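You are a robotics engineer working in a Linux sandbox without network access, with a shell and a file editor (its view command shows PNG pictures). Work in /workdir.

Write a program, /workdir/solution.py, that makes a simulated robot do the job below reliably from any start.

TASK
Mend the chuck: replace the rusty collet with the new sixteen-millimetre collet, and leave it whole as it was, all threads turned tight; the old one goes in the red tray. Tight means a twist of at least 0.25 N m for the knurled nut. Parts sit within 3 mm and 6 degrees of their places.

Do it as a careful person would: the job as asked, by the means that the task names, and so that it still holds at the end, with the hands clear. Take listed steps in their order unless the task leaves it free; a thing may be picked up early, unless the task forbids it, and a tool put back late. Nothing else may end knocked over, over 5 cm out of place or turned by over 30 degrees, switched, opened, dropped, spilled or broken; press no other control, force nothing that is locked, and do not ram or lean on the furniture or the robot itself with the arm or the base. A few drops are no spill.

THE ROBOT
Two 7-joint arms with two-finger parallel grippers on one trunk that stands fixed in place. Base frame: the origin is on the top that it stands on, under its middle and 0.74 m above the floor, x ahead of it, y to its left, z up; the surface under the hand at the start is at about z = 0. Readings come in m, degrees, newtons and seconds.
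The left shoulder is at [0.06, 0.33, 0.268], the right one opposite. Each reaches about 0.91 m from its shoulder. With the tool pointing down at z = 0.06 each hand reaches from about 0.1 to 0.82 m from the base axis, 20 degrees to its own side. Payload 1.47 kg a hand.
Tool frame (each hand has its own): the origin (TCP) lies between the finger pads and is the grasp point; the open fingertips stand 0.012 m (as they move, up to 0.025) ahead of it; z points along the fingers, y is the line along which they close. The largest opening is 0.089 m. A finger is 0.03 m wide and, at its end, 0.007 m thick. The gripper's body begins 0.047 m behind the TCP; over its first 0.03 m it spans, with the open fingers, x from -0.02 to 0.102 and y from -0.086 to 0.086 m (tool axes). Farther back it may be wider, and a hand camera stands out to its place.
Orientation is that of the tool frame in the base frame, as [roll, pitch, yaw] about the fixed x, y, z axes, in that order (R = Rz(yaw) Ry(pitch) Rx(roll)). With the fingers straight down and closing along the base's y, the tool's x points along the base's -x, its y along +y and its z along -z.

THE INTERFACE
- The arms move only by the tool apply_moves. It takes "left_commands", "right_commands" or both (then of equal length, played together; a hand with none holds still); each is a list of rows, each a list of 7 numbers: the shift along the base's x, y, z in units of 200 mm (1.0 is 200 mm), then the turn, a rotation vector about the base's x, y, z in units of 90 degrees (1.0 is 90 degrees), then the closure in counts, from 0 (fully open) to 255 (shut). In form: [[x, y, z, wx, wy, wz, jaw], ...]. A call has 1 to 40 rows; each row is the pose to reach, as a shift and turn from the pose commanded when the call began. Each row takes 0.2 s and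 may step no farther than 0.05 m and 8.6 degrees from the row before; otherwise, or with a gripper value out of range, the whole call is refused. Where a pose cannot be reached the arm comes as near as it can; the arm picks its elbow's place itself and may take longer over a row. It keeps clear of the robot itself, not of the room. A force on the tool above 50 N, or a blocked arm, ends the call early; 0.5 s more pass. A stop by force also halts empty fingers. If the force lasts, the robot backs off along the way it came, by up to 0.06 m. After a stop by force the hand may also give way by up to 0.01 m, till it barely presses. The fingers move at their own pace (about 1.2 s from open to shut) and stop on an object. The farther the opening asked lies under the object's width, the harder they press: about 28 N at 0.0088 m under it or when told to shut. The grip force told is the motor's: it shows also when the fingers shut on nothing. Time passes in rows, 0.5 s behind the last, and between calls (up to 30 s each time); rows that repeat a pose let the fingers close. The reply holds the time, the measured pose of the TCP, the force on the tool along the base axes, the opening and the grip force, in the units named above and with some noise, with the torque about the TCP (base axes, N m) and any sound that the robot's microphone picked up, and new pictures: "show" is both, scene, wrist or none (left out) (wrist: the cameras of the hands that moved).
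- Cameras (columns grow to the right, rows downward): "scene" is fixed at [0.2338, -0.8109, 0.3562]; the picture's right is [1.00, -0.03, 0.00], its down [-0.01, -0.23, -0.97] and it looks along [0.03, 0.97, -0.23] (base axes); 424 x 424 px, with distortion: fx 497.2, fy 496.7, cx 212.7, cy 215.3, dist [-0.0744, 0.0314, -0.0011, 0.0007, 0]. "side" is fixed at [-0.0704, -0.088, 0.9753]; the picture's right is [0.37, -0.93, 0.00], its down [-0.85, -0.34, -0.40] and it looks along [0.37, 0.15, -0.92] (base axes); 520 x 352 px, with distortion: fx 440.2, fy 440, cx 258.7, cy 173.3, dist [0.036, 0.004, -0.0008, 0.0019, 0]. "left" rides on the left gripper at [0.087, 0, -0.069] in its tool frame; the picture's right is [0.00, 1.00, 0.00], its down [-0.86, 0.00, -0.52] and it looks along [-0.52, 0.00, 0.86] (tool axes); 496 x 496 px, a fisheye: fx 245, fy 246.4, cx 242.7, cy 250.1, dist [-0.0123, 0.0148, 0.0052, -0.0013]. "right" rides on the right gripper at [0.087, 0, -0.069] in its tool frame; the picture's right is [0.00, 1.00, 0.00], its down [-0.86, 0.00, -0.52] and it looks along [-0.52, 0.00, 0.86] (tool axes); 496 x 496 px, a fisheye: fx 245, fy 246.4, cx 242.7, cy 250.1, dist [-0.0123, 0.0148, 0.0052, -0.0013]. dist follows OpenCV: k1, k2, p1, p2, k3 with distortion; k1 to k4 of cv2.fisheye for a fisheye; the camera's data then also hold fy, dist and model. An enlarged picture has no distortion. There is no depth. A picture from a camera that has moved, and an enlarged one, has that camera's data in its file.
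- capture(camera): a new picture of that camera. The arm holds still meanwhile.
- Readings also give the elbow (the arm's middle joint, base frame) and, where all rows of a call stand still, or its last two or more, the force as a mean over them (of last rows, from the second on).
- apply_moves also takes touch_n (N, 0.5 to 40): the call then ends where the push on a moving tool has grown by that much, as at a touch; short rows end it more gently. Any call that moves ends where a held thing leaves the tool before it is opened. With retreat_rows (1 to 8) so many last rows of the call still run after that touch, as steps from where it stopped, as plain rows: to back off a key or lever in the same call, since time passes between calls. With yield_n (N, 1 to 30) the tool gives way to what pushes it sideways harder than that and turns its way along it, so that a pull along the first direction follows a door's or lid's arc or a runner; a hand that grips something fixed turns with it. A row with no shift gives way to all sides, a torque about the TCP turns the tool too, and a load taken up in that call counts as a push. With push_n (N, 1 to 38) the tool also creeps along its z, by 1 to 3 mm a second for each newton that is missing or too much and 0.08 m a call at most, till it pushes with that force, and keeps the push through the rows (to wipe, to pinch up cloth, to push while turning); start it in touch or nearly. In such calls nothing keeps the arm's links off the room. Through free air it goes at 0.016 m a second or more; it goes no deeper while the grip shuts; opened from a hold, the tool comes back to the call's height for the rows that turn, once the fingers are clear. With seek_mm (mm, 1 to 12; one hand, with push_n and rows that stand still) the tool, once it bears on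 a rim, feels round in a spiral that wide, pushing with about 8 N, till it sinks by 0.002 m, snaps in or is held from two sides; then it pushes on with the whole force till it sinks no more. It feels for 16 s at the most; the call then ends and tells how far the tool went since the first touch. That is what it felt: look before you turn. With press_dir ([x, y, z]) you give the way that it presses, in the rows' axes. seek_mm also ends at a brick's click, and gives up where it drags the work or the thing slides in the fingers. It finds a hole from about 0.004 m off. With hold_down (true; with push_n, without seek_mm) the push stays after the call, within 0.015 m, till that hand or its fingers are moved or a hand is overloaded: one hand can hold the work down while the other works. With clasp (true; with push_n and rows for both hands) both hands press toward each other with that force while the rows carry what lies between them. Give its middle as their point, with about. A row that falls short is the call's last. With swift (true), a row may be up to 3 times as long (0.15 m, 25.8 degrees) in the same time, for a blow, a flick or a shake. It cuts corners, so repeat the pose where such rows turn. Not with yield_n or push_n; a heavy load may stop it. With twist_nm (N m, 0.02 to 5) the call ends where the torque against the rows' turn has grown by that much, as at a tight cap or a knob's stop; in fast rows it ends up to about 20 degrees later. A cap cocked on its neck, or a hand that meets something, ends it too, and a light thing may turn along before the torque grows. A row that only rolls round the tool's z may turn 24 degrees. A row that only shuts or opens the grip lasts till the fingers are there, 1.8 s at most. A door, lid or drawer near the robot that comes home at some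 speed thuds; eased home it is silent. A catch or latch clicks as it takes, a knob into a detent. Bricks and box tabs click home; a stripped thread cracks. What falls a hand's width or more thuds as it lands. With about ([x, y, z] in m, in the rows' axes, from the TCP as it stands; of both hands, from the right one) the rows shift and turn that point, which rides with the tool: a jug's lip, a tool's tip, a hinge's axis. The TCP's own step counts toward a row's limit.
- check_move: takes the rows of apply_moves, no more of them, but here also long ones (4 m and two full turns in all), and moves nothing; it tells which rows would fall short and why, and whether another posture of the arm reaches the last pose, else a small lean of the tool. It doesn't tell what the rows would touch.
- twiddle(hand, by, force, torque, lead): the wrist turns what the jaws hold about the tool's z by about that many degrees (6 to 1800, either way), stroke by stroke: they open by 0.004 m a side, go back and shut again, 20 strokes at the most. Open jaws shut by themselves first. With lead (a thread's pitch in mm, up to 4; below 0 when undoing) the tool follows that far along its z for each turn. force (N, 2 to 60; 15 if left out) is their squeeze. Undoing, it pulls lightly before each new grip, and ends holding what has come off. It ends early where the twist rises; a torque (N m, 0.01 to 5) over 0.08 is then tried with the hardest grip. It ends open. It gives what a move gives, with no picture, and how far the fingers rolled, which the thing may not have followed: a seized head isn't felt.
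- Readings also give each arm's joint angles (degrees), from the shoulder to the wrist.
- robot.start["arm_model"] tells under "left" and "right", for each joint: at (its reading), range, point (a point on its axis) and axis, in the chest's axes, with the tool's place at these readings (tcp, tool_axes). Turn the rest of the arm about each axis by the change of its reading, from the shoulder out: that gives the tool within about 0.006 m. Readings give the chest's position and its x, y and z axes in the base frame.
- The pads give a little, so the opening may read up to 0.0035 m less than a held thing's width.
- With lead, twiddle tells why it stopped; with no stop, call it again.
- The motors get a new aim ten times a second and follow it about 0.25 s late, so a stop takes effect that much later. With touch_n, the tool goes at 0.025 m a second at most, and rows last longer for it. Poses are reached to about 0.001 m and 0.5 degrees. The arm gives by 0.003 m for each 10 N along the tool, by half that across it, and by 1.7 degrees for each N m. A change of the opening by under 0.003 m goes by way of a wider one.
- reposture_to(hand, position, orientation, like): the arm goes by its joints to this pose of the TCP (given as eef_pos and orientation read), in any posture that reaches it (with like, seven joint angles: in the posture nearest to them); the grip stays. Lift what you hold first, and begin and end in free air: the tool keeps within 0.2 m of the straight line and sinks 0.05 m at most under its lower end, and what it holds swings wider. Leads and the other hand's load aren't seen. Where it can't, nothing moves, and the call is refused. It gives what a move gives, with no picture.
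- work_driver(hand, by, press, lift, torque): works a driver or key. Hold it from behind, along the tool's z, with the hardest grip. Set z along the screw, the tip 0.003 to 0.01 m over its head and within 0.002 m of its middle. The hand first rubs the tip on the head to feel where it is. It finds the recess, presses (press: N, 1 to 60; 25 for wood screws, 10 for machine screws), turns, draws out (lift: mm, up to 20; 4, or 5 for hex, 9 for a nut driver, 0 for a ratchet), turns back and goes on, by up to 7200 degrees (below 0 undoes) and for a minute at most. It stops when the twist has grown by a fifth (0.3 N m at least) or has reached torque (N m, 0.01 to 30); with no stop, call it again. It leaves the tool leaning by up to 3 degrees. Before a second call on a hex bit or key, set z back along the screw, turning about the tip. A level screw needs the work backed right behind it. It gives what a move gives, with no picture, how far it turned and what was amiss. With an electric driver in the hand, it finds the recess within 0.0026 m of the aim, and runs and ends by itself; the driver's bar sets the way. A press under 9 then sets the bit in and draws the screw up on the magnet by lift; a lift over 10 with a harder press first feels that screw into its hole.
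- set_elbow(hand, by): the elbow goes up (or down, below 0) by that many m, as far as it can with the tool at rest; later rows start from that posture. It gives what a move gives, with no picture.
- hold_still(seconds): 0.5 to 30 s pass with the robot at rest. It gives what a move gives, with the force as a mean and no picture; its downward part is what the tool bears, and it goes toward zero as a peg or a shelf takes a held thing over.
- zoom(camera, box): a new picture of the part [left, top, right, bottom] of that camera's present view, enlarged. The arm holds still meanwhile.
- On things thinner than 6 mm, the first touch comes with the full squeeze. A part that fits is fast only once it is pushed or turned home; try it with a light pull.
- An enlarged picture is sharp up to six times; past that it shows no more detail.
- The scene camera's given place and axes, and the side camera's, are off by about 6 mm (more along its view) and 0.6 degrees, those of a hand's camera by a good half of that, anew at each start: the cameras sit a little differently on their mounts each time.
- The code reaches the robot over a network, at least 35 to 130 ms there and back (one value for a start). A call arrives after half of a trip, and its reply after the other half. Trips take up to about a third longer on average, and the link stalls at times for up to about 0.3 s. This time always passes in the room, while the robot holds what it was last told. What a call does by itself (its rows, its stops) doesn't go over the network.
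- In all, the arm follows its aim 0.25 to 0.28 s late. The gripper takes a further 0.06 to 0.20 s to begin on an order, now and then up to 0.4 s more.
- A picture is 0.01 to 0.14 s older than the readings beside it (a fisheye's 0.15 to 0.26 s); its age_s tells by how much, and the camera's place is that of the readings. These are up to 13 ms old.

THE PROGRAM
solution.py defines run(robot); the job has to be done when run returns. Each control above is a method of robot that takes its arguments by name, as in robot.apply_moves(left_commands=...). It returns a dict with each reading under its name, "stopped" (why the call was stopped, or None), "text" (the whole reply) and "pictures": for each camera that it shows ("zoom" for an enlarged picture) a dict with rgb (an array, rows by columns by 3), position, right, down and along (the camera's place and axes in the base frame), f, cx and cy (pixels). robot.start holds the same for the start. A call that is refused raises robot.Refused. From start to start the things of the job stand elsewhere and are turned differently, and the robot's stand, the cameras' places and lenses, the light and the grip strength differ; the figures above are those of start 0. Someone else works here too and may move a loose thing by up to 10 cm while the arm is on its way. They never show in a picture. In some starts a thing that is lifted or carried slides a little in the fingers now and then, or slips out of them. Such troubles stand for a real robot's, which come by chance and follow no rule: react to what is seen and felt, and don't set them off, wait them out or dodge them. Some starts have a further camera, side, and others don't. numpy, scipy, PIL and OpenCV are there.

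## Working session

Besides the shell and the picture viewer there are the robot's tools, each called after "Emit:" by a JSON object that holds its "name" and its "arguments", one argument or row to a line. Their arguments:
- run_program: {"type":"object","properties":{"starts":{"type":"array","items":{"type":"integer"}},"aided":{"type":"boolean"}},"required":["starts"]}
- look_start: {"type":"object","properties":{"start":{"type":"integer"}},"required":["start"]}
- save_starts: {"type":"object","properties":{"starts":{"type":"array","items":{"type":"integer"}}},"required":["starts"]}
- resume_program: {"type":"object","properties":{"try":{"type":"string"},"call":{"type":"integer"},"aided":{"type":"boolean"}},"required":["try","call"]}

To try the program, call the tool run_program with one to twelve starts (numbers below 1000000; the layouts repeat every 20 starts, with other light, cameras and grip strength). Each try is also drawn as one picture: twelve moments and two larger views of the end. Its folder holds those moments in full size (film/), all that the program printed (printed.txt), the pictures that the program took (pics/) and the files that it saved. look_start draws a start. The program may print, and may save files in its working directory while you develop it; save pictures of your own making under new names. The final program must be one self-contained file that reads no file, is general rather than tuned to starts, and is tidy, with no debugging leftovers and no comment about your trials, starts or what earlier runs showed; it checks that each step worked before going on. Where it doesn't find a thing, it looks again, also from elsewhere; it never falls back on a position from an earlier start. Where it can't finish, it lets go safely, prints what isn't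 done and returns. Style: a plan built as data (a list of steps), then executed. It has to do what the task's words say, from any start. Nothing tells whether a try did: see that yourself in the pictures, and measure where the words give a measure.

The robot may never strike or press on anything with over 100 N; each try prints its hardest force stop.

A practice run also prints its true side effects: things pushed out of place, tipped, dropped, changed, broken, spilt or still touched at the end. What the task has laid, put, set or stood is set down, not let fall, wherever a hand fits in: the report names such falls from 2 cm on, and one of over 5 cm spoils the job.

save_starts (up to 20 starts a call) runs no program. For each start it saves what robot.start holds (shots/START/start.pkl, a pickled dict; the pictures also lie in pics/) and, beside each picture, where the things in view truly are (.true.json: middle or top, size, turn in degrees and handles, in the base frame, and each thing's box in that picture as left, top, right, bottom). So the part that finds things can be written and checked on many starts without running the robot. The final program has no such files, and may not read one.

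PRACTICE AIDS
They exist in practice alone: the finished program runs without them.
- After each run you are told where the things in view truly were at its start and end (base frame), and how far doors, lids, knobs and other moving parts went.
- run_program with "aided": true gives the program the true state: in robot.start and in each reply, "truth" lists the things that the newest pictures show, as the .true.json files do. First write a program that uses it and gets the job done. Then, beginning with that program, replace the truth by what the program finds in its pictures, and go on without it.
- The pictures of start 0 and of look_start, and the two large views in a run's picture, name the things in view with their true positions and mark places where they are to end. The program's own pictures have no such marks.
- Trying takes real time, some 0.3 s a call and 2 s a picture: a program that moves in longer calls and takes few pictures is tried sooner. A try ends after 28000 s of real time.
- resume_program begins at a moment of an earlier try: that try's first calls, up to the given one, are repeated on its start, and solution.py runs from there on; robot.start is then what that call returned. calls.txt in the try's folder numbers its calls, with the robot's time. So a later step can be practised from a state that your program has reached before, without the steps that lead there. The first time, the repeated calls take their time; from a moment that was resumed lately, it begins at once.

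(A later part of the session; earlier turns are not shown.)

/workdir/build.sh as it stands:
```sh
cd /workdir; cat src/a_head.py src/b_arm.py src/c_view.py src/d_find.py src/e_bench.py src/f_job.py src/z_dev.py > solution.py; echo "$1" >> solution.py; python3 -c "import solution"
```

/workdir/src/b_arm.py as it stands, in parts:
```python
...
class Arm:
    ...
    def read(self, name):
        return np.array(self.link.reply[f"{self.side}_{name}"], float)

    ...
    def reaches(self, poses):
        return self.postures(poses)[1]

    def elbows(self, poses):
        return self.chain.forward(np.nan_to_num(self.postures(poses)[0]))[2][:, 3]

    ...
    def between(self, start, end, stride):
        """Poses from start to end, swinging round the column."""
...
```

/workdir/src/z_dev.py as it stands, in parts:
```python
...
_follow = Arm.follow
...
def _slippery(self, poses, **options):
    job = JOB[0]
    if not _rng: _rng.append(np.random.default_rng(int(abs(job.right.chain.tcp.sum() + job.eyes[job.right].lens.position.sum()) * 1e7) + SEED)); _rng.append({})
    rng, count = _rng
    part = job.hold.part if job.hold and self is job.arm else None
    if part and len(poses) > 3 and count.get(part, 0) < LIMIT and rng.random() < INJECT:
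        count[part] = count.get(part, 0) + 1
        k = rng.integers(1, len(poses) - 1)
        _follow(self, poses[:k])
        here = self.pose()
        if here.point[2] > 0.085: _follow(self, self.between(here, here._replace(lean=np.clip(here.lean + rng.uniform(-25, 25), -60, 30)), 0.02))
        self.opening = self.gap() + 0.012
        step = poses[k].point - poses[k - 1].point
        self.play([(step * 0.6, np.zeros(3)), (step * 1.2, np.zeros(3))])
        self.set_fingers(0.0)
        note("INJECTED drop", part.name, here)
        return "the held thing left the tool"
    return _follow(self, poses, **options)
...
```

```bash
cd /workdir; sed -n 301,561p src/f_job.py
```

```text
        arm.set_fingers(min(arm.gap() + SLACK, WIDEST))
        arm.move(arm.pose().backed(), stride=0.02)

    def bring(self, part, place, goals):
        """Take a part to one of the goals, standing it up or handing it over on the table if need be."""
        for _ in range(8):
            self.bench.mind_clutter(place.middle)
            _, arm, grip, goal = self.planner.next_move(part, place, goals(), self.arm)
            final = any(np.array_equal(goal.middle, end.middle) for end in goals())
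            note("move", arm.side, grip.pose, goal, final)
            self.take_over(arm, [place.middle, goal.middle, grip.pose.ahead(-WRIST_BACK)])
            self.travel(grip.pose.backed())
            planned, place = place, self.recognise(part, place.middle) or self.recognise(part, place.middle, 0.035)
            if not place:
                self.misled[part].append(planned.middle)
                self.planner.failed.append(grip.pose)
                raise Trouble(f"the {part.name} is no longer where it was")
            if apart(place.middle, planned.middle) < 0.012 and angle_between(place.axis, planned.axis) < 12:
                turn = wrap(bearing(place.axis) - bearing(planned.axis)) if abs(place.axis[2]) < 0.9 else 0
                pose = grip.pose._replace(heading=grip.pose.heading + turn)
                hold = grip.hold.kept_over(grip.floor, pose, place.middle)
                self.pick(hold.pose(pose, place.middle), hold)
                place = self.put(goals if final else lambda: [goal])
                if final:
                    return
        raise Trouble(f"the {part.name} does not stay as it is put")

    def set_aside(self):
        """Set the held part down on bare table, upright if it can be."""
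        arm, (part, _, slant) = self.arm, self.hold
        self.bench.mind_clutter(self.bench.chuck)
        for axes in ([UP], resting_axes(part, 45)):
            stances = self.planner.stances(arm, part, self.planner.spare_places(part, axes, 4, 0.05), slant)
            if stances:
                return self.put(lambda: [stances[0].place])
        raise Trouble(f"there is no room for the {part.name}")

    def let_go(self):
        """Get out of a trouble with empty hands."""
        arm = self.arm
        try:
            if self.holds() and not arm.feel(0.012 * UP, 12):
                self.set_aside()
        except Trouble as trouble:
            print(f"Could not set the part aside: {trouble}.")
        for _ in range(3):
            if not self.holds() or arm.feel(-0.12 * UP, 4):
                break
        if self.hold or arm.pose().point[2] < 0.14:
            self.release()

    # ------------------------------------------------------------ the thread

    def round_nut(self, height, turn):
        """The pose for gripping the nut on the chuck, turned so far from the arm's own direction."""
        middle = self.at_chuck(height).middle
        return NUT_HOLD.pose(Pose(middle, self.arm.outward(middle) + turn, 0), middle)

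    def grip_nut(self, height, turn):
        pose = self.round_nut(height, turn)
        self.travel(pose.backed())
        self.reach_for(pose, NUT_HOLD)
        self.close(NUT_HOLD)

    def regrip_nut(self, height, turn):
        """Let the nut go, turn the hand and grip it again."""
        arm, pose = self.arm, self.round_nut(height, turn)
        arm.set_fingers(NUT_HOLD.opening())
        arm.roll(turn - wrap(arm.pose().heading - arm.outward(pose.point)))
        arm.settle(pose)
        self.close(NUT_HOLD)

    def unscrew(self, height):
        """Turn the nut back until a light pull lifts it."""
        arm = self.turning_arm()
        self.grip_nut(height, -STROKE / 2)
        for _ in range(10):
            rise = np.clip(NUT_LOOSE - height, 0, PITCH * STROKE / 360)
            arm.roll(STROKE, rise)
            note("stroke", arm.read("ft_force"), arm.read("moment")[2], arm.link.reply["stopped"])
            height += rise
            if rise < 0.001 and not arm.feel(0.012 * UP, 7):
                self.hold = NUT_HOLD
                return
            self.regrip_nut(height, -STROKE / 2)
        raise Trouble("the nut does not come off its thread")

    # ------------------------------------------------------------ the steps

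    def survey(self):
        for arm in self.arms:
            rise = 0.38 - arm.read("eef_pos")[2]
            if rise > 0:
                arm.play([(z * UP, np.zeros(3)) for z in np.linspace(0, rise, int(rise / 0.04) + 2)[1:]])
        bench = self.bench
        for swings in LOOKOUTS:
            for arm in sorted(self.arms, key=lambda arm: swings[arm.side]):
                arm.reposture(self.lookout(arm, swings[arm.side]))
            views = [self.eyes[arm].overview() for arm in self.arms]
            bench.leaflet = bench.leaflet or find_leaflet(views)
            bench.tray = bench.tray or find_tray(views)
            for view in views[::-1]:
                bench.remember(view)
            for point in find_chuck(views)[:3] if bench.chuck is None else ():
                guess = Place(level(point, NUT_HOME))
                view = self.eyes[min(self.arms, key=lambda arm: apart(arm.pose().point, point))].close_up(guess.middle)
                fit = fit_part(view, NUT, [guess], 0.02)
                note("chuck", "nut", fit, view)
                if fit.score > NUT.sure:
                    bench.chuck = level(fit.middle)
                    break
            if bench.chuck is not None and bench.tray and bench.leaflet:
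                break
        if bench.chuck is None or not bench.tray:
            raise Trouble("the chuck or the tray is nowhere to be seen")
        self.seen[NUT] = self.seen[OLD_COLLET] = bench.chuck
        bench.mind_clutter(bench.chuck)

    def calibrate(self):
        """Measure the chuck's axis and each camera's mounting error by looking at the nut from three sides."""
        for arm in (self.left, self.right):
            eye, guess = self.eyes[arm], self.at_chuck(NUT_HOME)
            rounds = [[Pose(level(guess.middle, 0.147), arm.outward(guess.middle) + turn, lean)
                       for turn in (spread, 0, -spread)] for lean, spread in ((0, 100), (10, 60), (20, 45))]
            poses = next((poses for poses in rounds if arm.reaches(poses).all()), None)
            if eye.chuck is not None or not poses:
                continue
            self.take_over(arm, [guess.middle])
            equations, measured = [], []
            for pose in poses:
                self.travel(pose)
                view = eye.close_up(guess.middle)
                fit = fit_freely(view, NUT, fit_part(view, NUT, [guess], 0.018), NO_TURN)
                note("calibrate", "nut", fit, view)
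                equations.append(np.c_[np.eye(3)[:, :2], -arm.axes()])
                measured.append(fit.middle - NUT_HOME * UP)
            equations, measured = np.vstack(equations), np.hstack(measured)
            solution = np.linalg.lstsq(equations, measured, rcond=None)[0]
            note("calibrated", solution, np.abs(equations @ solution - measured).max())
            if np.abs(equations @ solution - measured).max() > 0.0015:
                raise Trouble("the pictures of the chuck disagree")
            self.bench.chuck = eye.chuck = level(solution)
            eye.error = solution[2:]
            eye.first.position += self.lookout(arm, LOOKOUTS[0][arm.side]).axes() @ eye.error

    def find_new_collet(self):
        self.find(NEW_COLLET)

    def take_nut_off(self):
        place = self.find(NUT)
        if self.bench.on_chuck(place.middle):
            self.unscrew(place.middle[2])
            self.set_aside()

    def chuck_is_open(self):
        return self.look_on_chuck(OLD_COLLET)

    def tray_places(self):
        tray = self.bench.tray
        axes = [UP, -UP] + [tilted(OLD_COLLET.lying, tray.yaw + turn) for turn in range(0, 360, 90)]
        return [resting(OLD_COLLET, level(tray.point, TRAY_FLOOR), axis) for axis in axes]

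    def scrap_old_collet(self):
        place = self.find(OLD_COLLET)
        if not self.bench.in_tray(place.middle):
            self.bring(OLD_COLLET, place, self.tray_places)

    def old_collet_in_tray(self):
        return self.bench.in_tray(self.find(OLD_COLLET).middle)

    def is_home(self, place, low, high):
        """Whether a place is on the chuck's axis and between two heights."""
        return place and self.is_upright_on_chuck(place, 0.0028) and low < place.middle[2] < high

    def seat_new_collet(self):
        place = self.find(NEW_COLLET)
        if not self.is_home(place, COLLET_HOME - 0.002, COLLET_HOME + 0.002):
            self.bring(NEW_COLLET, place, lambda: [self.at_chuck(COLLET_HOME)])

    def new_collet_seated(self):
        return self.is_home(self.look_on_chuck(NEW_COLLET), COLLET_HOME - 0.002, COLLET_HOME + 0.002)

    def put_nut_on(self):
        place = self.find(NUT)
        if not self.bench.on_chuck(place.middle) or angle_between(place.axis, UP) > 20:
            self.bring(NUT, place, lambda: [self.at_chuck(NUT_LOOSE)])
        self.turning_arm()
        self.grip_nut(NUT_LOOSE + 0.001, 0)
        self.regrip_nut(NUT_LOOSE + 0.001, 90)
        self.release()

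    def nut_is_on(self):
        return self.is_home(self.look_on_chuck(NUT), NUT_HOME - 0.003, NUT_LOOSE + 0.002)

    def screw_nut_tight(self):
        arm, height, proofs = self.turning_arm(), self.seen[NUT][2], 0
        self.grip_nut(height, STROKE / 2)
        for _ in range(10):
            heading, fall = arm.pose().heading, np.clip(height - NUT_HOME, 0, PITCH * STROKE / 360)
            stopped = arm.roll(-STROKE, -fall, 22.5 if height > NUT_HOME + 0.002 else 9, twist_nm=0.12)
            turned = (heading - arm.pose().heading + 20) % 360 - 20
            note("stroke", turned, arm.read("ft_force"), arm.read("moment")[2], stopped)
            height -= fall * turned / STROKE
            for _ in np.arange(turned, STROKE, 3) if stopped else ():
                arm.roll(-3)
                note("twist", arm.read("moment")[2])
                proofs += abs(arm.read("moment")[2]) >= TIGHT
                if proofs == PROOFS:
                    return self.release()
            self.regrip_nut(height, STROKE / 2)
        raise Trouble("the nut does not get tight")

    def nut_is_home(self):
        return self.is_home(self.look_on_chuck(NUT), NUT_HOME - 0.003, NUT_HOME + 0.0022)

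    def withdraw(self):
        self.travel(self.lookout(self.arm, self.arm.inward(self.bench.chuck) - 20))


Step = namedtuple("Step", "what act check attempts")

PLAN = (
    Step("find the chuck and the tray", Job.survey, None, 2),
    Step("measure the chuck with both hands' cameras", Job.calibrate, None, 3),
    Step("find the new collet", Job.find_new_collet, None, 2),
    Step("unscrew the nut and set it aside", Job.take_nut_off, Job.chuck_is_open, 4),
    Step("put the rusty collet in the red tray", Job.scrap_old_collet, Job.old_collet_in_tray, 12),
    Step("seat the new collet in the chuck", Job.seat_new_collet, Job.new_collet_seated, 12),
    Step("put the nut on its thread", Job.put_nut_on, Job.nut_is_on, 12),
    Step("turn the nut tight", Job.screw_nut_tight, Job.nut_is_home, 3),
    Step("take the hands clear", Job.withdraw, None, 2),
)


def carry_out(job, step):
    """Do a step until its check holds; tells whether it did."""
    for _ in range(step.attempts):
        try:
            note("step", step.what)
            step.act(job)
            if step.check is None or step.check(job):
                return True
            print(f"Could not {step.what}: it does not look right.")
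        except Trouble as trouble:
            print(f"Could not {step.what}: {trouble}.")
            try:
                job.let_go()
            except Trouble as worse:
                print(f"Could not let go: {worse}.")
        if job.link.knocks > 2 or job.link.reply["time"] > PATIENCE:
            break
    return False


def run(robot):
    job = Job(robot)
    for number, step in enumerate(PLAN):
        if not carry_out(job, step):
            print("Not done: " + "; ".join(step.what for step in PLAN[number:]) + ".")
            return
    print("The chuck is mended.")
```

```bash
cd /workdir; ls runs/037_start51; awk '$1>250 && $1<275' runs/037_start51/joints.txt; cat dev/n.sh dev/sum.sh
```

```text
calls.txt
film
film.png
joints.txt
log.pkl
notes.txt
pics
printed.txt
solution.py
251.7 l apply [ 0.211 -0.174  0.152] [-180.   21.  -73.] [62 33 15 83 -7 86  5] [0.14 0.14 0.49]
254.7 l apply [ 0.208 -0.166  0.109] [-180.   21.  -73.] [62 34 15 89 -8 79  5] [0.15 0.14 0.48]
255.7 l apply [ 0.208 -0.166  0.108] [180.  21. -73.] [62 34 15 89 -8 79  5] [0.15 0.14 0.48]
257.0 l apply [ 0.208 -0.166  0.108] [-180.   21.  -73.] [62 34 15 89 -8 79  5] [0.15 0.14 0.48]
258.4 l apply [ 0.209 -0.166  0.119] [-180.   21.  -73.] [62 33 15 88 -8 80  5] [0.15 0.14 0.48]
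259.6 l apply [ 0.21  -0.166  0.147] [180.  21. -74.] [61 32 16 86 -7 84  4] [0.14 0.15 0.49]
263.9 l apply [0.209 0.177 0.121] [180.  21. -46.] [ 44 -24   1 157   1  68  -1] [0.01 0.38 0.56]
265.5 l apply [0.209 0.176 0.119] [180.  -2. -46.] [ 45 -52   1 176   1  54  -1] [-0.08  0.47  0.49]
266.6 l apply [0.203 0.189 0.118] [-180.   -2.  -46.] [ 44 -57   1 178   1  57  -2] [-0.1   0.48  0.47]
268.1 l apply [0.202 0.19  0.117] [-180.   -1.  -46.] [ 44 -57   1 178   1  58  -2] [-0.1   0.48  0.47]
269.3 l apply [0.202 0.189 0.118] [180.  -1. -46.] [ 44 -56   1 178   1  58  -2] [-0.1   0.48  0.47]
271.1 l apply [0.201 0.192 0.126] [-180.   -0.  -46.] [ 42 -57   4 176   4  60  -4] [-0.11  0.47  0.47]
273.1 r apply [ 0.385 -0.273  0.421] [180.  -0.  10.] [ 18 -26  -5 110  -2  96   3] [-0.01 -0.36  0.56]
#!/bin/sh
# usage: n.sh run from [to]
awk -v a=${2:-0} -v b=${3:-99999} '$1+0>=a && $1+0<=b' runs/$1/notes.txt | grep -vE " (stroke|twist|calibrate) " | sed -E 's/ +/ /g; s/\[ /[/g; s/ \]/]/g; s/; the commanded pose.*//; s/(tilt [0-9]+) .*/\1/' | cut -c1-${W:-150}
#!/bin/sh
# usage: sum.sh prefix
for r in runs/$1_start*; do echo "== $(basename $r) twist $(grep ' twist ' $r/notes.txt | awk '{printf "%s ", $4}' | tail -c 40)"; grep -E "PRINT|CRASH|TEXT|STOP" $r/notes.txt | grep -vE "torque grew|mended|STOP.*left the tool|thud|so far" | sed -E 's/the (right|left) arm was stopped: stopped in row [0-9]+ .(right|left) hand.: //; s/; the commanded.*//; s/PRINT (Could not )?//' | cut -c1-130; done
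```

```bash
cd /workdir; python3 - <<'E'
import re
s=open('src/z_dev.py').read()
s=s.replace("""        if here.point[2] > 0.085: _follow(self, self.between(here, here._replace(lean=np.clip(here.lean + rng.uniform(-25, 25), -60, 30)), 0.02))
""","""        there = here._replace(lean=np.clip(here.lean + rng.uniform(-25, 25), -60, 30))
        if here.point[2] > 0.085 and self.reaches([there])[0] and self.elbows([there])[0][1] < 0.42: _follow(self, self.between(here, there, 0.02))
""")
open('src/z_dev.py','w').write(s)
E
cp -r src old/src_0415; sh build.sh "PATIENCE=900; INJECT=0.5; SEED=7; LIMIT=1"
```

```text
(no output)
```

Emit:
{"name": "run_program", "arguments": {
  "starts": [16,17,18,19,0,1,2,3],
  "aided": true
}}

```text
start 16: the program ran to its end; ended at 677 s after 354 calls; force stops 0; side effects: none; picture: runs/038_start16/film.png
truly, at the start (base frame, m): sixteen-millimetre collet middle [0.242, -0.286, 0.021], turned -70.0 degrees; knurled nut middle [0.205, -0.01, 0.083], turned -90.0 degrees; rusty collet middle [0.205, -0.01, 0.072], turned -90.0 degrees; red tray top [0.256, 0.332, 0.004], turned -101.0 degrees; collet leaflet middle [0.449, 0.229, 0.133], turned -91.0 degrees; ten-millimetre collet middle [0.178, -0.212, 0.029], turned -73.0 degrees; four-millimetre collet middle [0.177, -0.158, 0.029], turned -90.0 degrees; collet block middle [0.174, -0.212, 0.01], turned -90.0 degrees; scrap tray middle [0.256, 0.332, 0.016], turned -101.0 degrees
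truly, at the end (base frame, m): sixteen-millimetre collet middle [0.204, -0.01, 0.072], turned 55.0 degrees; knurled nut middle [0.205, -0.01, 0.082], turned -162.0 degrees; rusty collet middle [0.258, 0.342, 0.018], turned 106.0 degrees; red tray top [0.256, 0.335, 0.004], turned -101.0 degrees; collet leaflet middle [0.449, 0.229, 0.133], turned -91.0 degrees; four-millimetre collet middle [0.177, -0.158, 0.029], turned -90.0 degrees; ten-millimetre collet middle [0.178, -0.212, 0.029], turned -73.0 degrees; scrap tray middle [0.256, 0.335, 0.016], turned -101.0 degrees; collet block middle [0.174, -0.212, 0.01], turned -90.0 degrees
The chuck is mended.

start 17: the program ran to its end; ended at 697 s after 401 calls; force stops 0; side effects: none; picture: runs/038_start17/film.png
truly, at the start (base frame, m): sixteen-millimetre collet middle [0.204, -0.44, 0.021], turned -83.0 degrees; knurled nut middle [0.205, -0.11, 0.083], turned -90.0 degrees; rusty collet middle [0.205, -0.11, 0.072], turned -90.0 degrees; red tray top [0.276, 0.225, 0.004], turned -106.0 degrees; collet leaflet middle [0.502, -0.05, 0.133], turned -86.0 degrees; four-millimetre collet middle [0.188, -0.235, 0.029], turned -88.0 degrees
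truly, at the end (base frame, m): sixteen-millimetre collet middle [0.205, -0.11, 0.072], turned 43.0 degrees; knurled nut middle [0.205, -0.11, 0.082], turned 110.0 degrees; rusty collet middle [0.274, 0.225, 0.019], turned 70.0 degrees; red tray top [0.276, 0.225, 0.004], turned -106.0 degrees; collet leaflet middle [0.515, -0.053, 0.133], turned -89.0 degrees; scrap tray middle [0.276, 0.225, 0.016], turned -106.0 degrees; four-millimetre collet middle [0.188, -0.235, 0.029], turned -88.0 degrees; ten-millimetre collet middle [0.19, -0.289, 0.029], turned -71.0 degrees
The chuck is mended.

start 18: the program ran to its end; ended at 348 s after 185 calls; force stops 0; side effects: none; picture: runs/038_start18/film.png
truly, at the start (base frame, m): sixteen-millimetre collet middle [0.278, -0.264, 0.021], turned -75.0 degrees; knurled nut middle [0.305, -0.11, 0.083], turned -90.0 degrees; rusty collet middle [0.305, -0.11, 0.072], turned -90.0 degrees; red tray top [0.321, 0.164, 0.004], turned -89.0 degrees; collet leaflet middle [0.608, 0.036, 0.133], turned -103.0 degrees; scrap tray middle [0.321, 0.164, 0.016], turned -89.0 degrees; ten-millimetre collet middle [0.195, -0.32, 0.029], turned -59.0 degrees; four-millimetre collet middle [0.182, -0.268, 0.029], turned -76.0 degrees; collet block middle [0.191, -0.321, 0.01], turned -76.0 degrees
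truly, at the end (base frame, m): sixteen-millimetre collet middle [0.305, -0.109, 0.072], turned -50.0 degrees; knurled nut middle [0.305, -0.11, 0.082], turned 26.0 degrees; rusty collet middle [0.319, 0.166, 0.025], turned -71.0 degrees; red tray top [0.321, 0.164, 0.004], turned -89.0 degrees; scrap tray middle [0.321, 0.164, 0.016], turned -89.0 degrees; four-millimetre collet middle [0.182, -0.268, 0.029], turned -76.0 degrees; ten-millimetre collet middle [0.195, -0.32, 0.029], turned -59.0 degrees
The chuck is mended.

start 19: the program ran to its end; ended at 397 s after 212 calls; force stops 0; side effects: none; picture: runs/038_start19/film.png
truly, at the start (base frame, m): sixteen-millimetre collet middle [0.048, -0.211, 0.021], turned -17.0 degrees; knurled nut middle [0.205, -0.01, 0.083], turned -90.0 degrees; rusty collet middle [0.205, -0.01, 0.072], turned -90.0 degrees; red tray top [0.323, 0.347, 0.004], turned -100.0 degrees; collet leaflet middle [0.499, 0.024, 0.133], turned -76.0 degrees; four-millimetre collet middle [0.273, -0.179, 0.029], turned -76.0 degrees; ten-millimetre collet middle [0.286, -0.232, 0.029], turned -59.0 degrees; scrap tray middle [0.323, 0.347, 0.016], turned -100.0 degrees; collet block middle [0.282, -0.233, 0.01], turned -76.0 degrees
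truly, at the end (base frame, m): sixteen-millimetre collet middle [0.205, -0.01, 0.072], turned 57.0 degrees; knurled nut middle [0.205, -0.01, 0.082], turned 69.0 degrees; rusty collet middle [0.323, 0.353, 0.025], turned -17.0 degrees; red tray top [0.323, 0.347, 0.004], turned -100.0 degrees; four-millimetre collet middle [0.273, -0.179, 0.029], turned -76.0 degrees; collet leaflet middle [0.499, 0.024, 0.133], turned -76.0 degrees; ten-millimetre collet middle [0.286, -0.232, 0.029], turned -59.0 degrees; scrap tray middle [0.323, 0.347, 0.016], turned -100.0 degrees; collet block middle [0.282, -0.233, 0.01], turned -76.0 degrees
The chuck is mended.

start 0: the program ran to its end; ended at 375 s after 188 calls; force stops 0; side effects: none; picture: runs/038_start0/film.png
truly, at the start (base frame, m): sixteen-millimetre collet middle [0.418, -0.244, 0.021], turned -34.0 degrees; knurled nut middle [0.305, -0.11, 0.083], turned -90.0 degrees; rusty collet middle [0.305, -0.11, 0.072], turned -90.0 degrees; red tray top [0.184, 0.197, 0.004], turned -114.0 degrees; collet leaflet middle [0.536, 0.068, 0.133], turned -106.0 degrees; four-millimetre collet middle [0.29, -0.263, 0.029], turned -115.0 degrees; ten-millimetre collet middle [0.267, -0.312, 0.029], turned -98.0 degrees; collet block middle [0.263, -0.31, 0.01], turned -115.0 degrees; scrap tray middle [0.184, 0.197, 0.016], turned -114.0 degrees
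truly, at the end (base frame, m): sixteen-millimetre collet middle [0.306, -0.11, 0.072], turned -4.0 degrees; knurled nut middle [0.416, -0.017, 0.014], turned 165.0 degrees; rusty collet middle [0.183, 0.203, 0.025], turned -146.0 degrees; red tray top [0.181, 0.198, 0.004], turned -116.0 degrees; four-millimetre collet middle [0.29, -0.263, 0.029], turned -115.0 degrees; collet leaflet middle [0.556, 0.067, 0.133], turned -101.0 degrees; ten-millimetre collet middle [0.267, -0.312, 0.029], turned -98.0 degrees; collet block middle [0.263, -0.31, 0.01], turned -115.0 degrees
Not done: put the nut on its thread; turn the nut tight; take the hands clear.

start 1: the program ran to its end; ended at 416 s after 223 calls; force stops 0; side effects: none; picture: runs/038_start1/film.png
truly, at the start (base frame, m): sixteen-millimetre collet middle [0.202, -0.197, 0.021], turned 70.0 degrees; knurled nut middle [0.305, -0.16, 0.083], turned -90.0 degrees; rusty collet middle [0.305, -0.16, 0.072], turned -90.0 degrees; red tray top [0.357, 0.235, 0.004], turned -121.0 degrees; four-millimetre collet middle [0.223, -0.298, 0.029], turned -106.0 degrees; ten-millimetre collet middle [0.208, -0.35, 0.029], turned -89.0 degrees; scrap tray middle [0.357, 0.235, 0.016], turned -121.0 degrees; collet leaflet middle [0.527, -0.179, 0.133], turned -97.0 degrees; collet block middle [0.204, -0.348, 0.01], turned -106.0 degrees
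truly, at the end (base frame, m): sixteen-millimetre collet middle [0.305, -0.16, 0.072], turned 48.0 degrees; knurled nut middle [0.305, -0.16, 0.082], turned -147.0 degrees; rusty collet middle [0.351, 0.223, 0.025], turned -63.0 degrees; red tray top [0.357, 0.235, 0.004], turned -121.0 degrees; collet leaflet middle [0.527, -0.179, 0.133], turned -97.0 degrees; scrap tray middle [0.357, 0.235, 0.016], turned -121.0 degrees; four-millimetre collet middle [0.223, -0.298, 0.029], turned -106.0 degrees; ten-millimetre collet middle [0.208, -0.35, 0.029], turned -89.0 degrees
The chuck is mended.

start 2: the program ran to its end; ended at 510 s after 258 calls; force stops 0; side effects: none; picture: runs/038_start2/film.png
truly, at the start (base frame, m): sixteen-millimetre collet middle [0.372, -0.211, 0.021], turned -146.0 degrees; knurled nut middle [0.305, -0.11, 0.083], turned -90.0 degrees; rusty collet middle [0.305, -0.11, 0.072], turned -90.0 degrees; red tray top [0.305, 0.181, 0.004], turned -105.0 degrees; scrap tray middle [0.305, 0.181, 0.016], turned -105.0 degrees; four-millimetre collet middle [0.271, -0.266, 0.029], turned -103.0 degrees; collet leaflet middle [0.604, -0.133, 0.133], turned -104.0 degrees; ten-millimetre collet middle [0.258, -0.319, 0.029], turned -86.0 degrees; collet block middle [0.255, -0.318, 0.01], turned -103.0 degrees
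truly, at the end (base frame, m): sixteen-millimetre collet middle [0.305, -0.11, 0.072], turned 19.0 degrees; knurled nut middle [0.343, 0.028, 0.014], turned -170.0 degrees; rusty collet middle [0.3, 0.2, 0.018], turned 85.0 degrees; red tray top [0.305, 0.196, 0.004], turned -102.0 degrees; collet leaflet middle [0.61, -0.133, 0.133], turned -103.0 degrees; four-millimetre collet middle [0.271, -0.266, 0.029], turned -103.0 degrees; ten-millimetre collet middle [0.258, -0.319, 0.029], turned -86.0 degrees; collet block middle [0.255, -0.318, 0.01], turned -103.0 degrees; scrap tray middle [0.305, 0.196, 0.016], turned -102.0 degrees
Not done: put the nut on its thread; turn the nut tight; take the hands clear.

start 3: the program ran to its end; ended at 405 s after 220 calls; force stops 0; side effects: none; picture: runs/038_start3/film.png
truly, at the start (base frame, m): sixteen-millimetre collet middle [0.37, -0.264, 0.021], turned 97.0 degrees; knurled nut middle [0.305, -0.11, 0.083], turned -90.0 degrees; rusty collet middle [0.305, -0.11, 0.072], turned -90.0 degrees; red tray top [0.291, 0.152, 0.004], turned -113.0 degrees; collet leaflet middle [0.583, 0.03, 0.133], turned -79.0 degrees; ten-millimetre collet middle [0.206, -0.293, 0.029], turned -55.0 degrees; scrap tray middle [0.291, 0.152, 0.016], turned -113.0 degrees; four-millimetre collet middle [0.189, -0.242, 0.029], turned -72.0 degrees; collet block middle [0.202, -0.294, 0.01], turned -72.0 degrees
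truly, at the end (base frame, m): sixteen-millimetre collet middle [0.305, -0.109, 0.072], turned 144.0 degrees; knurled nut middle [0.305, -0.11, 0.082], turned 49.0 degrees; rusty collet middle [0.288, 0.16, 0.018], turned 59.0 degrees; red tray top [0.291, 0.152, 0.004], turned -113.0 degrees; four-millimetre collet middle [0.189, -0.242, 0.029], turned -72.0 degrees; ten-millimetre collet middle [0.206, -0.293, 0.029], turned -55.0 degrees; scrap tray middle [0.291, 0.152, 0.016], turned -113.0 degrees
The chuck is mended.
```

```bash
cd /workdir; sh dev/sum.sh 038
```

```text
== 038_start0 twist 
126.2 r unscrew the nut and set it aside: the held thing left the tool
256.3 r put the nut on its thread: the right arm was stopped: the held thing left the tool.
275.9 r put the nut on its thread: the nut is no longer where it was.
283.6 r put the nut on its thread: no hand gets at the nut.
293.7 r put the nut on its thread: no hand gets at the nut.
303.3 r put the nut on its thread: no hand gets at the nut.
312.6 r put the nut on its thread: no hand gets at the nut.
324.6 r put the nut on its thread: no hand gets at the nut.
333.8 r put the nut on its thread: no hand gets at the nut.
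344.2 r put the nut on its thread: no hand gets at the nut.
352.9 r put the nut on its thread: no hand gets at the nut.
363.6 r put the nut on its thread: no hand gets at the nut.
374.4 r put the nut on its thread: no hand gets at the nut.
374.4 r Not done: put the nut on its thread; turn the nut tight; take the hands clear.
== 038_start1 twist  0.39 0.39 0.32 0.32 0.11 0.0 0.05 0.48 
243.1 r put the nut on its thread: the right arm was stopped: the held thing left the tool.
== 038_start16 twist 0.15 0.31 0.31 0.45 0.43 0.61 
137.2 r unscrew the nut and set it aside: the right arm was stopped: the held thing left the tool.
181.1 r put the rusty collet in the red tray: the right arm was stopped: the held thing left the tool.
214.8 l TEXT ['left hand out of reach, approached as far as the arm can: row 13 (row 13: joint 2, 4 at its end (1 is at the should
214.8 l put the rusty collet in the red tray: apply_moves was refused: row 1 steps farther than a row can; nothing moved.
300.1 r seat the new collet in the chuck: the right arm was stopped: the held thing left the tool.
328.6 r seat the new collet in the chuck: the held thing left the tool
351.3 r seat the new collet in the chuck: the held thing left the tool
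384.2 r seat the new collet in the chuck: the held thing left the tool
495.1 r put the nut on its thread: the held thing left the tool
== 038_start17 twist  0.36 0.31 0.23 0.13 0.0 0.13 0.44 0.55 
163.9 r unscrew the nut and set it aside: the right arm was stopped: the held thing left the tool.
341.7 r put the rusty collet in the red tray: the held thing left the tool
376.6 l put the rusty collet in the red tray: the left arm was stopped: the held thing left the tool.
453.1 r seat the new collet in the chuck: the right arm was stopped: the held thing left the tool.
== 038_start18 twist 0.11 0.16 0.37 0.46 0.58 
== 038_start19 twist -0.04 0.12 0.15 0.3 0.39 0.51 0.59 
129.3 r unscrew the nut and set it aside: the right arm was stopped: the held thing left the tool.
159.8 l put the rusty collet in the red tray: the held thing left the tool
227.0 r seat the new collet in the chuck: the right arm was stopped: the held thing left the tool.
== 038_start2 twist 
159.6 r put the rusty collet in the red tray: the right arm was stopped: the held thing left the tool.
228.5 r seat the new collet in the chuck: the right arm was stopped: the held thing left the tool.
282.5 r TEXT ['right hand out of reach, approached as far as the arm can: row 9 (row 9: joint 6 at its end (1 is at the shoulder);
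308.2 r put the nut on its thread: the right arm was stopped: the held thing left the tool.
318.5 r TEXT ['right hand out of reach, approached as far as the arm can: row 9 (row 9: joint 6 at its end (1 is at the shoulder);
347.8 r TEXT ['right hand out of reach, approached as far as the arm can: row 7 (row 7: joint 1, 5 at its end (1 is at the shoulde
347.8 r put the nut on its thread: the right arm fell short.
355.1 r TEXT ['right hand out of reach, approached as far as the arm can: row 2 (row 2: joint 1, 5 at its end (1 is at the shoulde
355.1 r set the part aside: the right arm fell short.
357.1 r TEXT ['right hand out of reach, approached as far as the arm can: row 7 (row 7: joint 1, 5 at its end (1 is at the shoulde
359.0 r TEXT ['right hand out of reach, approached as far as the arm can: row 7 (row 7: joint 1, 5 at its end (1 is at the shoulde
360.8 r TEXT ['right hand out of reach, approached as far as the arm can: row 6 (row 6: joint 1, 5 at its end (1 is at the shoulde
367.4 r TEXT ['right hand out of reach, approached as far as the arm can: row 12 (row 12: joint 6 at its end (1 is at the shoulder
397.8 r TEXT ['right hand out of reach, approached as far as the arm can: row 6 (row 6: joint 1, 5 at its end (1 is at the shoulde
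397.8 r put the nut on its thread: the right arm fell short.
405.9 r TEXT ['right hand out of reach, approached as far as the arm can: row 3 (row 3: joint 1, 5 at its end (1 is at the shoulde
405.9 r set the part aside: the right arm fell short.
408.0 r TEXT ['right hand out of reach, approached as far as the arm can: row 8 (row 8: joint 1, 5 at its end (1 is at the shoulde
410.4 r TEXT ['right hand out of reach, approached as far as the arm can: row 9 (row 9: joint 1, 5 at its end (1 is at the shoulde
412.2 r TEXT ['right hand out of reach, approached as far as the arm can: row 6 (row 6: joint 1, 5 at its end (1 is at the shoulde
419.2 r TEXT ['right hand out of reach, approached as far as the arm can: row 14 (row 14: joint 6 at its end (1 is at the shoulder
430.8 r TEXT ['right hand out of reach, approached as far as the arm can: row 3 (row 3: joint 5, 6, 7 at its end (1 is at the shou
430.8 r put the nut on its thread: the right arm fell short.
431.8 r TEXT ['right hand out of reach, approached as far as the arm can: row 2 (row 2: joint 5, 6, 7 at its end (1 is at the shou
431.8 r put the nut on its thread: the right arm fell short.
432.7 r TEXT ['right hand out of reach, approached as far as the arm can: row 2 (row 2: joint 5, 6, 7 at its end (1 is at the shou
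432.7 r put the nut on its thread: the right arm fell short.
433.7 r TEXT ['right hand out of reach, approached as far as the arm can: row 2 (row 2: joint 5, 6, 7 at its end (1 is at the shou
446.3 r TEXT ['right hand out of reach, approached as far as the arm can: row 7 (row 7: joint 6, 7 at its end (1 is at the shoulde
446.3 r put the nut on its thread: the right arm fell short.
449.2 r TEXT ['right hand out of reach, approached as far as the arm can: row 6 (row 6: joint 5, 6, 7 at its end (1 is at the shou
460.7 r TEXT ['right hand out of reach, approached as far as the arm can: row 6 (row 6: joint 6, 7 at its end (1 is at the shoulde
460.7 r put the nut on its thread: the right arm fell short.
477.8 r TEXT ['right hand out of reach, approached as far as the arm can: row 5 (row 5: joint 6, 7 at its end (1 is at the shoulde
477.8 r put the nut on its thread: the right arm fell short.
480.3 r TEXT ['right hand out of reach, approached as far as the arm can: row 5 (row 5: joint 5, 6, 7 at its end (1 is at the shou
480.3 r put the nut on its thread: the right arm fell short.
481.2 r TEXT ['right hand out of reach, approached as far as the arm can: row 2 (row 2: joint 5, 6, 7 at its end (1 is at the shou
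493.9 r TEXT ['right hand out of reach, approached as far as the arm can: row 7 (row 7: joint 6, 7 at its end (1 is at the shoulde
493.9 r put the nut on its thread: the right arm fell short.
509.5 r TEXT ['right hand out of reach, approached as far as the arm can: row 7 (row 7: joint 6, 7 at its end (1 is at the shoulde
509.5 r put the nut on its thread: the right arm fell short.
509.5 r Not done: put the nut on its thread; turn the nut tight; take the hands clear.
== 038_start3 twist 0.29 0.28 0.37 0.42 0.57 
119.5 r unscrew the nut and set it aside: the right arm was stopped: the held thing left the tool.
157.4 r put the rusty collet in the red tray: the right arm was stopped: the held thing left the tool.
```

```bash
cd /workdir; sh dev/n.sh 038_start0 245 295; echo; sh dev/n.sh 038_start2 265 350; awk '$1>272 && $1<350' runs/038_start2/joints.txt
```

```text
254.7 r TEXT ['heard: thud']
256.3 r INJECTED drop nut [0.3954 -0.0911 0.2198] h6 l-14
256.3 r PRINT Could not put the nut on its thread: the right arm was stopped: the held thing left the tool.
258.9 r step put the nut on its thread
261.1 r points [[0.18, 0.21], [0.42, -0.23], [0.62, -0.04], [0.67, -0.13], [0.28, -0.11], [0.49, 0.17]]
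261.1 r see nut [0.4177 -0.0841 0.025] ax [0.98 -0.19 0.] s 0.23 err [1.7 -67.1 11.] tilt 180
261.1 r see nut [0.3936 -0.2337 0.025] ax [0.62 0.79 0.] s 0.00 err [-22.4 -216.7 11.] tilt 180
261.1 r see nut [0.6172 -0.0464 0.025] ax [-0.44 0.9 0.] s 0.40 err [201.2 -29.4 11.] tilt 180
261.1 r see nut [0.6539 -0.1357 0.025] ax [-0.16 -0.99 0.] s 0.54 err [237.9 -118.7 11.] tilt 180
261.1 r move right [0.6637 -0.1373 0.0403] h-9 l0 [0.54 -0.24 0.025] ax [-1. 0. 0.] s 1.00 False
275.9 r see nut [0.6521 -0.128 0.045] ax [0.98 -0.17 0.] s 0.12 err [236.1 -111. 31.] tilt 180
275.9 r see nut [0.6334 -0.1245 0.045] ax [0.98 -0.19 0.] s 0.14 err [217.4 -107.5 31.] tilt 180
275.9 r PRINT Could not put the nut on its thread: the nut is no longer where it was.
279.8 r step put the nut on its thread
283.6 r points [[0.18, 0.21], [0.42, -0.23], [0.62, -0.04], [0.59, -0.12], [0.67, -0.12], [0.27, -0.11]]
283.6 r see nut [0.6288 -0.1338 0.025] ax [0.16 0.99 0.] s 0.55 err [212.8 -116.8 11.] tilt 180
283.6 r PRINT Could not put the nut on its thread: no hand gets at the nut.
283.6 r step put the nut on its thread
293.7 r points [[0.18, 0.21], [0.42, -0.23], [0.62, -0.04], [0.67, -0.12], [0.59, -0.12], [0.28, -0.11]]
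293.7 r see nut [0.6101 -0.1282 0.025] ax [0.16 0.99 0.] s 0.53 err [194.1 -111.2 11.] tilt 180
293.7 r PRINT Could not put the nut on its thread: no hand gets at the nut.
293.7 r step put the nut on its thread

269.8 r lower [-0.0001 -0.0001 -0.] -62.1003 [-0.2 -0.7 -1.1]
277.0 r see new collet [0.3052 -0.1098 0.0717] ax [0. 0.02 1.] s 1.19 err [0.2 0.2 -0.3] tilt 0
277.0 r step put the nut on its thread
282.5 r TEXT ['right hand out of reach, approached as far as the arm can: row 9 (row 9: joint 6 at its end (1 is at the shoulder); short by 0.007 m an
282.5 r points [[0.33, 0.11], [0.37, -0.2], [0.27, -0.11], [0.26, 0.12], [0.19, -0.55], [0.69, -0.35]]
282.5 r see nut [0.1986 0.0196 0.0135] ax [0. 0. 1.] s 0.70 err [-0.4 -0.4 -0.5] tilt 0
282.5 r move right [0.1986 0.0196 0.0258] h68 l0 [0.3056 -0.1097 0.087] ax [0. 0. 1.] s 1.00 True
288.8 r see nut [0.1995 0.019 0.0135] ax [0. 0. 1.] s 0.57 err [0.5 -1. -0.5] tilt 0
297.5 r gap 0.0496 27.6 [-0.5 0.4 -0.4]
308.2 r INJECTED drop nut [0.2612 -0.0413 0.1273] h55 l-0
308.2 r PRINT Could not put the nut on its thread: the right arm was stopped: the held thing left the tool.
310.8 r step put the nut on its thread
313.9 r see nut [0.3136 -0.1083 0.0781] ax [0.79 -0.61 0.04] s 0.28 err [-43.4 -197.3 64.1] tilt 180
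318.5 r TEXT ['right hand out of reach, approached as far as the arm can: row 9 (row 9: joint 6 at its end (1 is at the shoulder); short by 0.009 m an
318.5 r points [[0.37, -0.2], [0.29, -0.1], [0.26, 0.12], [0.1, 0.47], [0.02, 0.46], [0.4, 0.11]]
318.5 r see nut [0.3021 -0.0756 0.025] ax [-0.21 -0.98 0.] s 0.30 err [-54.9 -164.6 11.] tilt 180
318.5 r see nut [0.3567 0.0892 0.0136] ax [0. 0. -1.] s 0.64 err [-0.3 0.2 -0.4] tilt 180
318.5 r move right [0.3624 0.0768 0.0257] h115 l-63 [0.2 0.04 0.025] ax [-0. -1. 0.] s 1.00 False
334.8 r see nut [0.3591 0.0875 0.0136] ax [0. 0. -1.] s 0.68 err [2.1 -1.5 -0.4] tilt 180
342.3 r gap 0.0482 27.6 [0.6 -0.4 0.]
347.8 r TEXT ['right hand out of reach, approached as far as the arm can: row 7 (row 7: joint 1, 5 at its end (1 is at the shoulder); short by 0.012 m
347.8 r PRINT Could not put the nut on its thread: the right arm fell short.
272.4 r apply [ 0.303 -0.145  0.145] [-180.  -62.   86.] [ 111  -32 -128  154 -122  -42   20] [ 0.16 -0.49  0.5 ]
273.7 r set_e [ 0.304 -0.145  0.145] [-180.  -62.   86.] [ 142  -20 -159  156 -109  -57    8] [ 0.19 -0.41  0.53]
277.0 r apply [ 0.305 -0.109  0.146] [180.  -0.  42.] [ 111   41  -93  127 -133  -65  131] [ 0.04 -0.13  0.49]
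280.1 r set_e [ 0.305 -0.11   0.146] [-180.   -0.   42.] [  99   15  -66  123 -162  -52  161] [ 0.09 -0.23  0.54]
282.5 r apply [ 0.344 -0.165  0.413] [-180.    0.   30.] [  93    9  -73   83 -171  -95  170] [ 0.11 -0.27  0.56]
288.8 r apply [0.199 0.019 0.07 ] [180.  -0.  68.] [ 115   38  -63  118 -136  -52  138] [ 0.02 -0.13  0.48]
290.7 r apply [0.2   0.02  0.071] [-180.   -0.   68.] [ 114   38  -63  118 -136  -52  138] [ 0.02 -0.13  0.48]
293.7 r apply [0.2   0.019 0.026] [-180.   -0.   68.] [ 110   41  -57  120 -130  -47  133] [ 0.03 -0.11  0.47]
294.7 r apply [0.2   0.019 0.027] [180.   0.  68.] [ 110   42  -58  119 -131  -48  134] [ 0.03 -0.11  0.47]
295.6 r apply [0.199 0.018 0.025] [-180.   -0.   68.] [ 110   41  -57  120 -130  -46  133] [ 0.03 -0.11  0.47]
297.5 r apply [0.199 0.019 0.025] [-180.   -0.   69.] [ 110   41  -57  120 -130  -46  133] [ 0.03 -0.11  0.47]
298.9 r apply [0.199 0.019 0.038] [-180.   -0.   69.] [ 111   40  -59  120 -132  -48  134] [ 0.03 -0.12  0.47]
300.1 r apply [0.199 0.02  0.065] [180.  -0.  68.] [ 115   38  -63  119 -135  -51  137] [ 0.02 -0.13  0.48]
301.4 r set_e [0.199 0.02  0.065] [180.  -0.  69.] [  94   26  -33  116 -160  -43  160] [ 0.08 -0.16  0.51]
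303.6 r apply [ 0.261 -0.041  0.127] [-180.   -0.   55.] [ 109   26  -68  120 -149  -54  148] [ 0.06 -0.18  0.52]
305.0 r apply [ 0.262 -0.042  0.127] [180. -22.  55.] [ 161   14 -118  141 -145  -28  140] [ 0.03 -0.27  0.56]
306.4 r apply [ 0.278 -0.061  0.131] [180. -22.  55.] [ 157   15 -122  143 -139  -30  129] [ 0.03 -0.27  0.56]
308.2 r apply [ 0.278 -0.061  0.131] [180. -22.  55.] [ 157   15 -122  143 -139  -30  129] [ 0.03 -0.27  0.56]
309.4 r apply [ 0.278 -0.06   0.131] [180. -22.  55.] [ 157   15 -122  143 -139  -30  129] [ 0.03 -0.27  0.56]
310.8 r apply [ 0.272 -0.068  0.175] [-180.  -22.   55.] [ 156   27 -126  142 -133  -44  123] [-0.02 -0.25  0.54]
311.9 r set_e [ 0.272 -0.068  0.175] [-180.  -22.   55.] [ 175   18 -139  139 -149  -37  140] [ 0.01 -0.29  0.56]
313.9 r apply [ 0.307 -0.11   0.147] [180.   0.  42.] [ 106   23  -77  123 -153  -55  151] [ 0.08 -0.2   0.53]
316.1 r set_e [ 0.307 -0.109  0.147] [180.   0.  42.] [  79   10  -42  121 -171  -51  171] [ 0.11 -0.25  0.55]
318.5 r apply [ 0.343 -0.163  0.413] [-180.    0.   30.] [  91    8  -70   82 -172  -95  172] [ 0.11 -0.27  0.55]
330.4 l apply [0.49  0.332 0.42 ] [180.   0.   0.] [-2 -7  1 92  0 94  0] [0.08 0.33 0.57]
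334.8 r apply [0.373 0.053 0.062] [179. -63. 116.] [ 170  -66 -138   96 -145  -45   50] [ 0.34 -0.34  0.35]
336.5 r apply [0.375 0.054 0.065] [-180.  -63.  115.] [ 170  -65 -138   96 -145  -45   51] [ 0.35 -0.35  0.36]
339.4 r apply [0.364 0.075 0.026] [-180.  -63.  115.] [ 173  -72 -139   93 -145  -42   48] [ 0.35 -0.33  0.33]
340.4 r apply [0.365 0.075 0.026] [-180.  -63.  115.] [ 173  -72 -139   93 -145  -42   49] [ 0.35 -0.33  0.33]
342.3 r apply [0.365 0.075 0.026] [-180.  -63.  115.] [ 173  -72 -139   93 -145  -42   48] [ 0.36 -0.33  0.32]
343.6 r apply [0.364 0.075 0.038] [-180.  -63.  114.] [ 173  -70 -139   94 -144  -43   49] [ 0.35 -0.33  0.33]
344.8 r apply [0.364 0.075 0.066] [-180.  -63.  114.] [ 172  -66 -138   96 -143  -43   51] [ 0.34 -0.33  0.35]
345.8 r set_e [0.364 0.075 0.066] [-180.  -63.  114.] [ 174  -64 -142   97 -138  -45   47] [ 0.34 -0.32  0.36]
347.8 r apply [0.311 0.072 0.116] [180. -36. 108.] [ 175  -37 -124  110 -175  -31  110] [ 0.26 -0.3   0.49]
349.2 r apply [0.311 0.072 0.128] [180. -36. 108.] [ 175  -36 -123  110 -174  -32  110] [ 0.26 -0.31  0.49]
```

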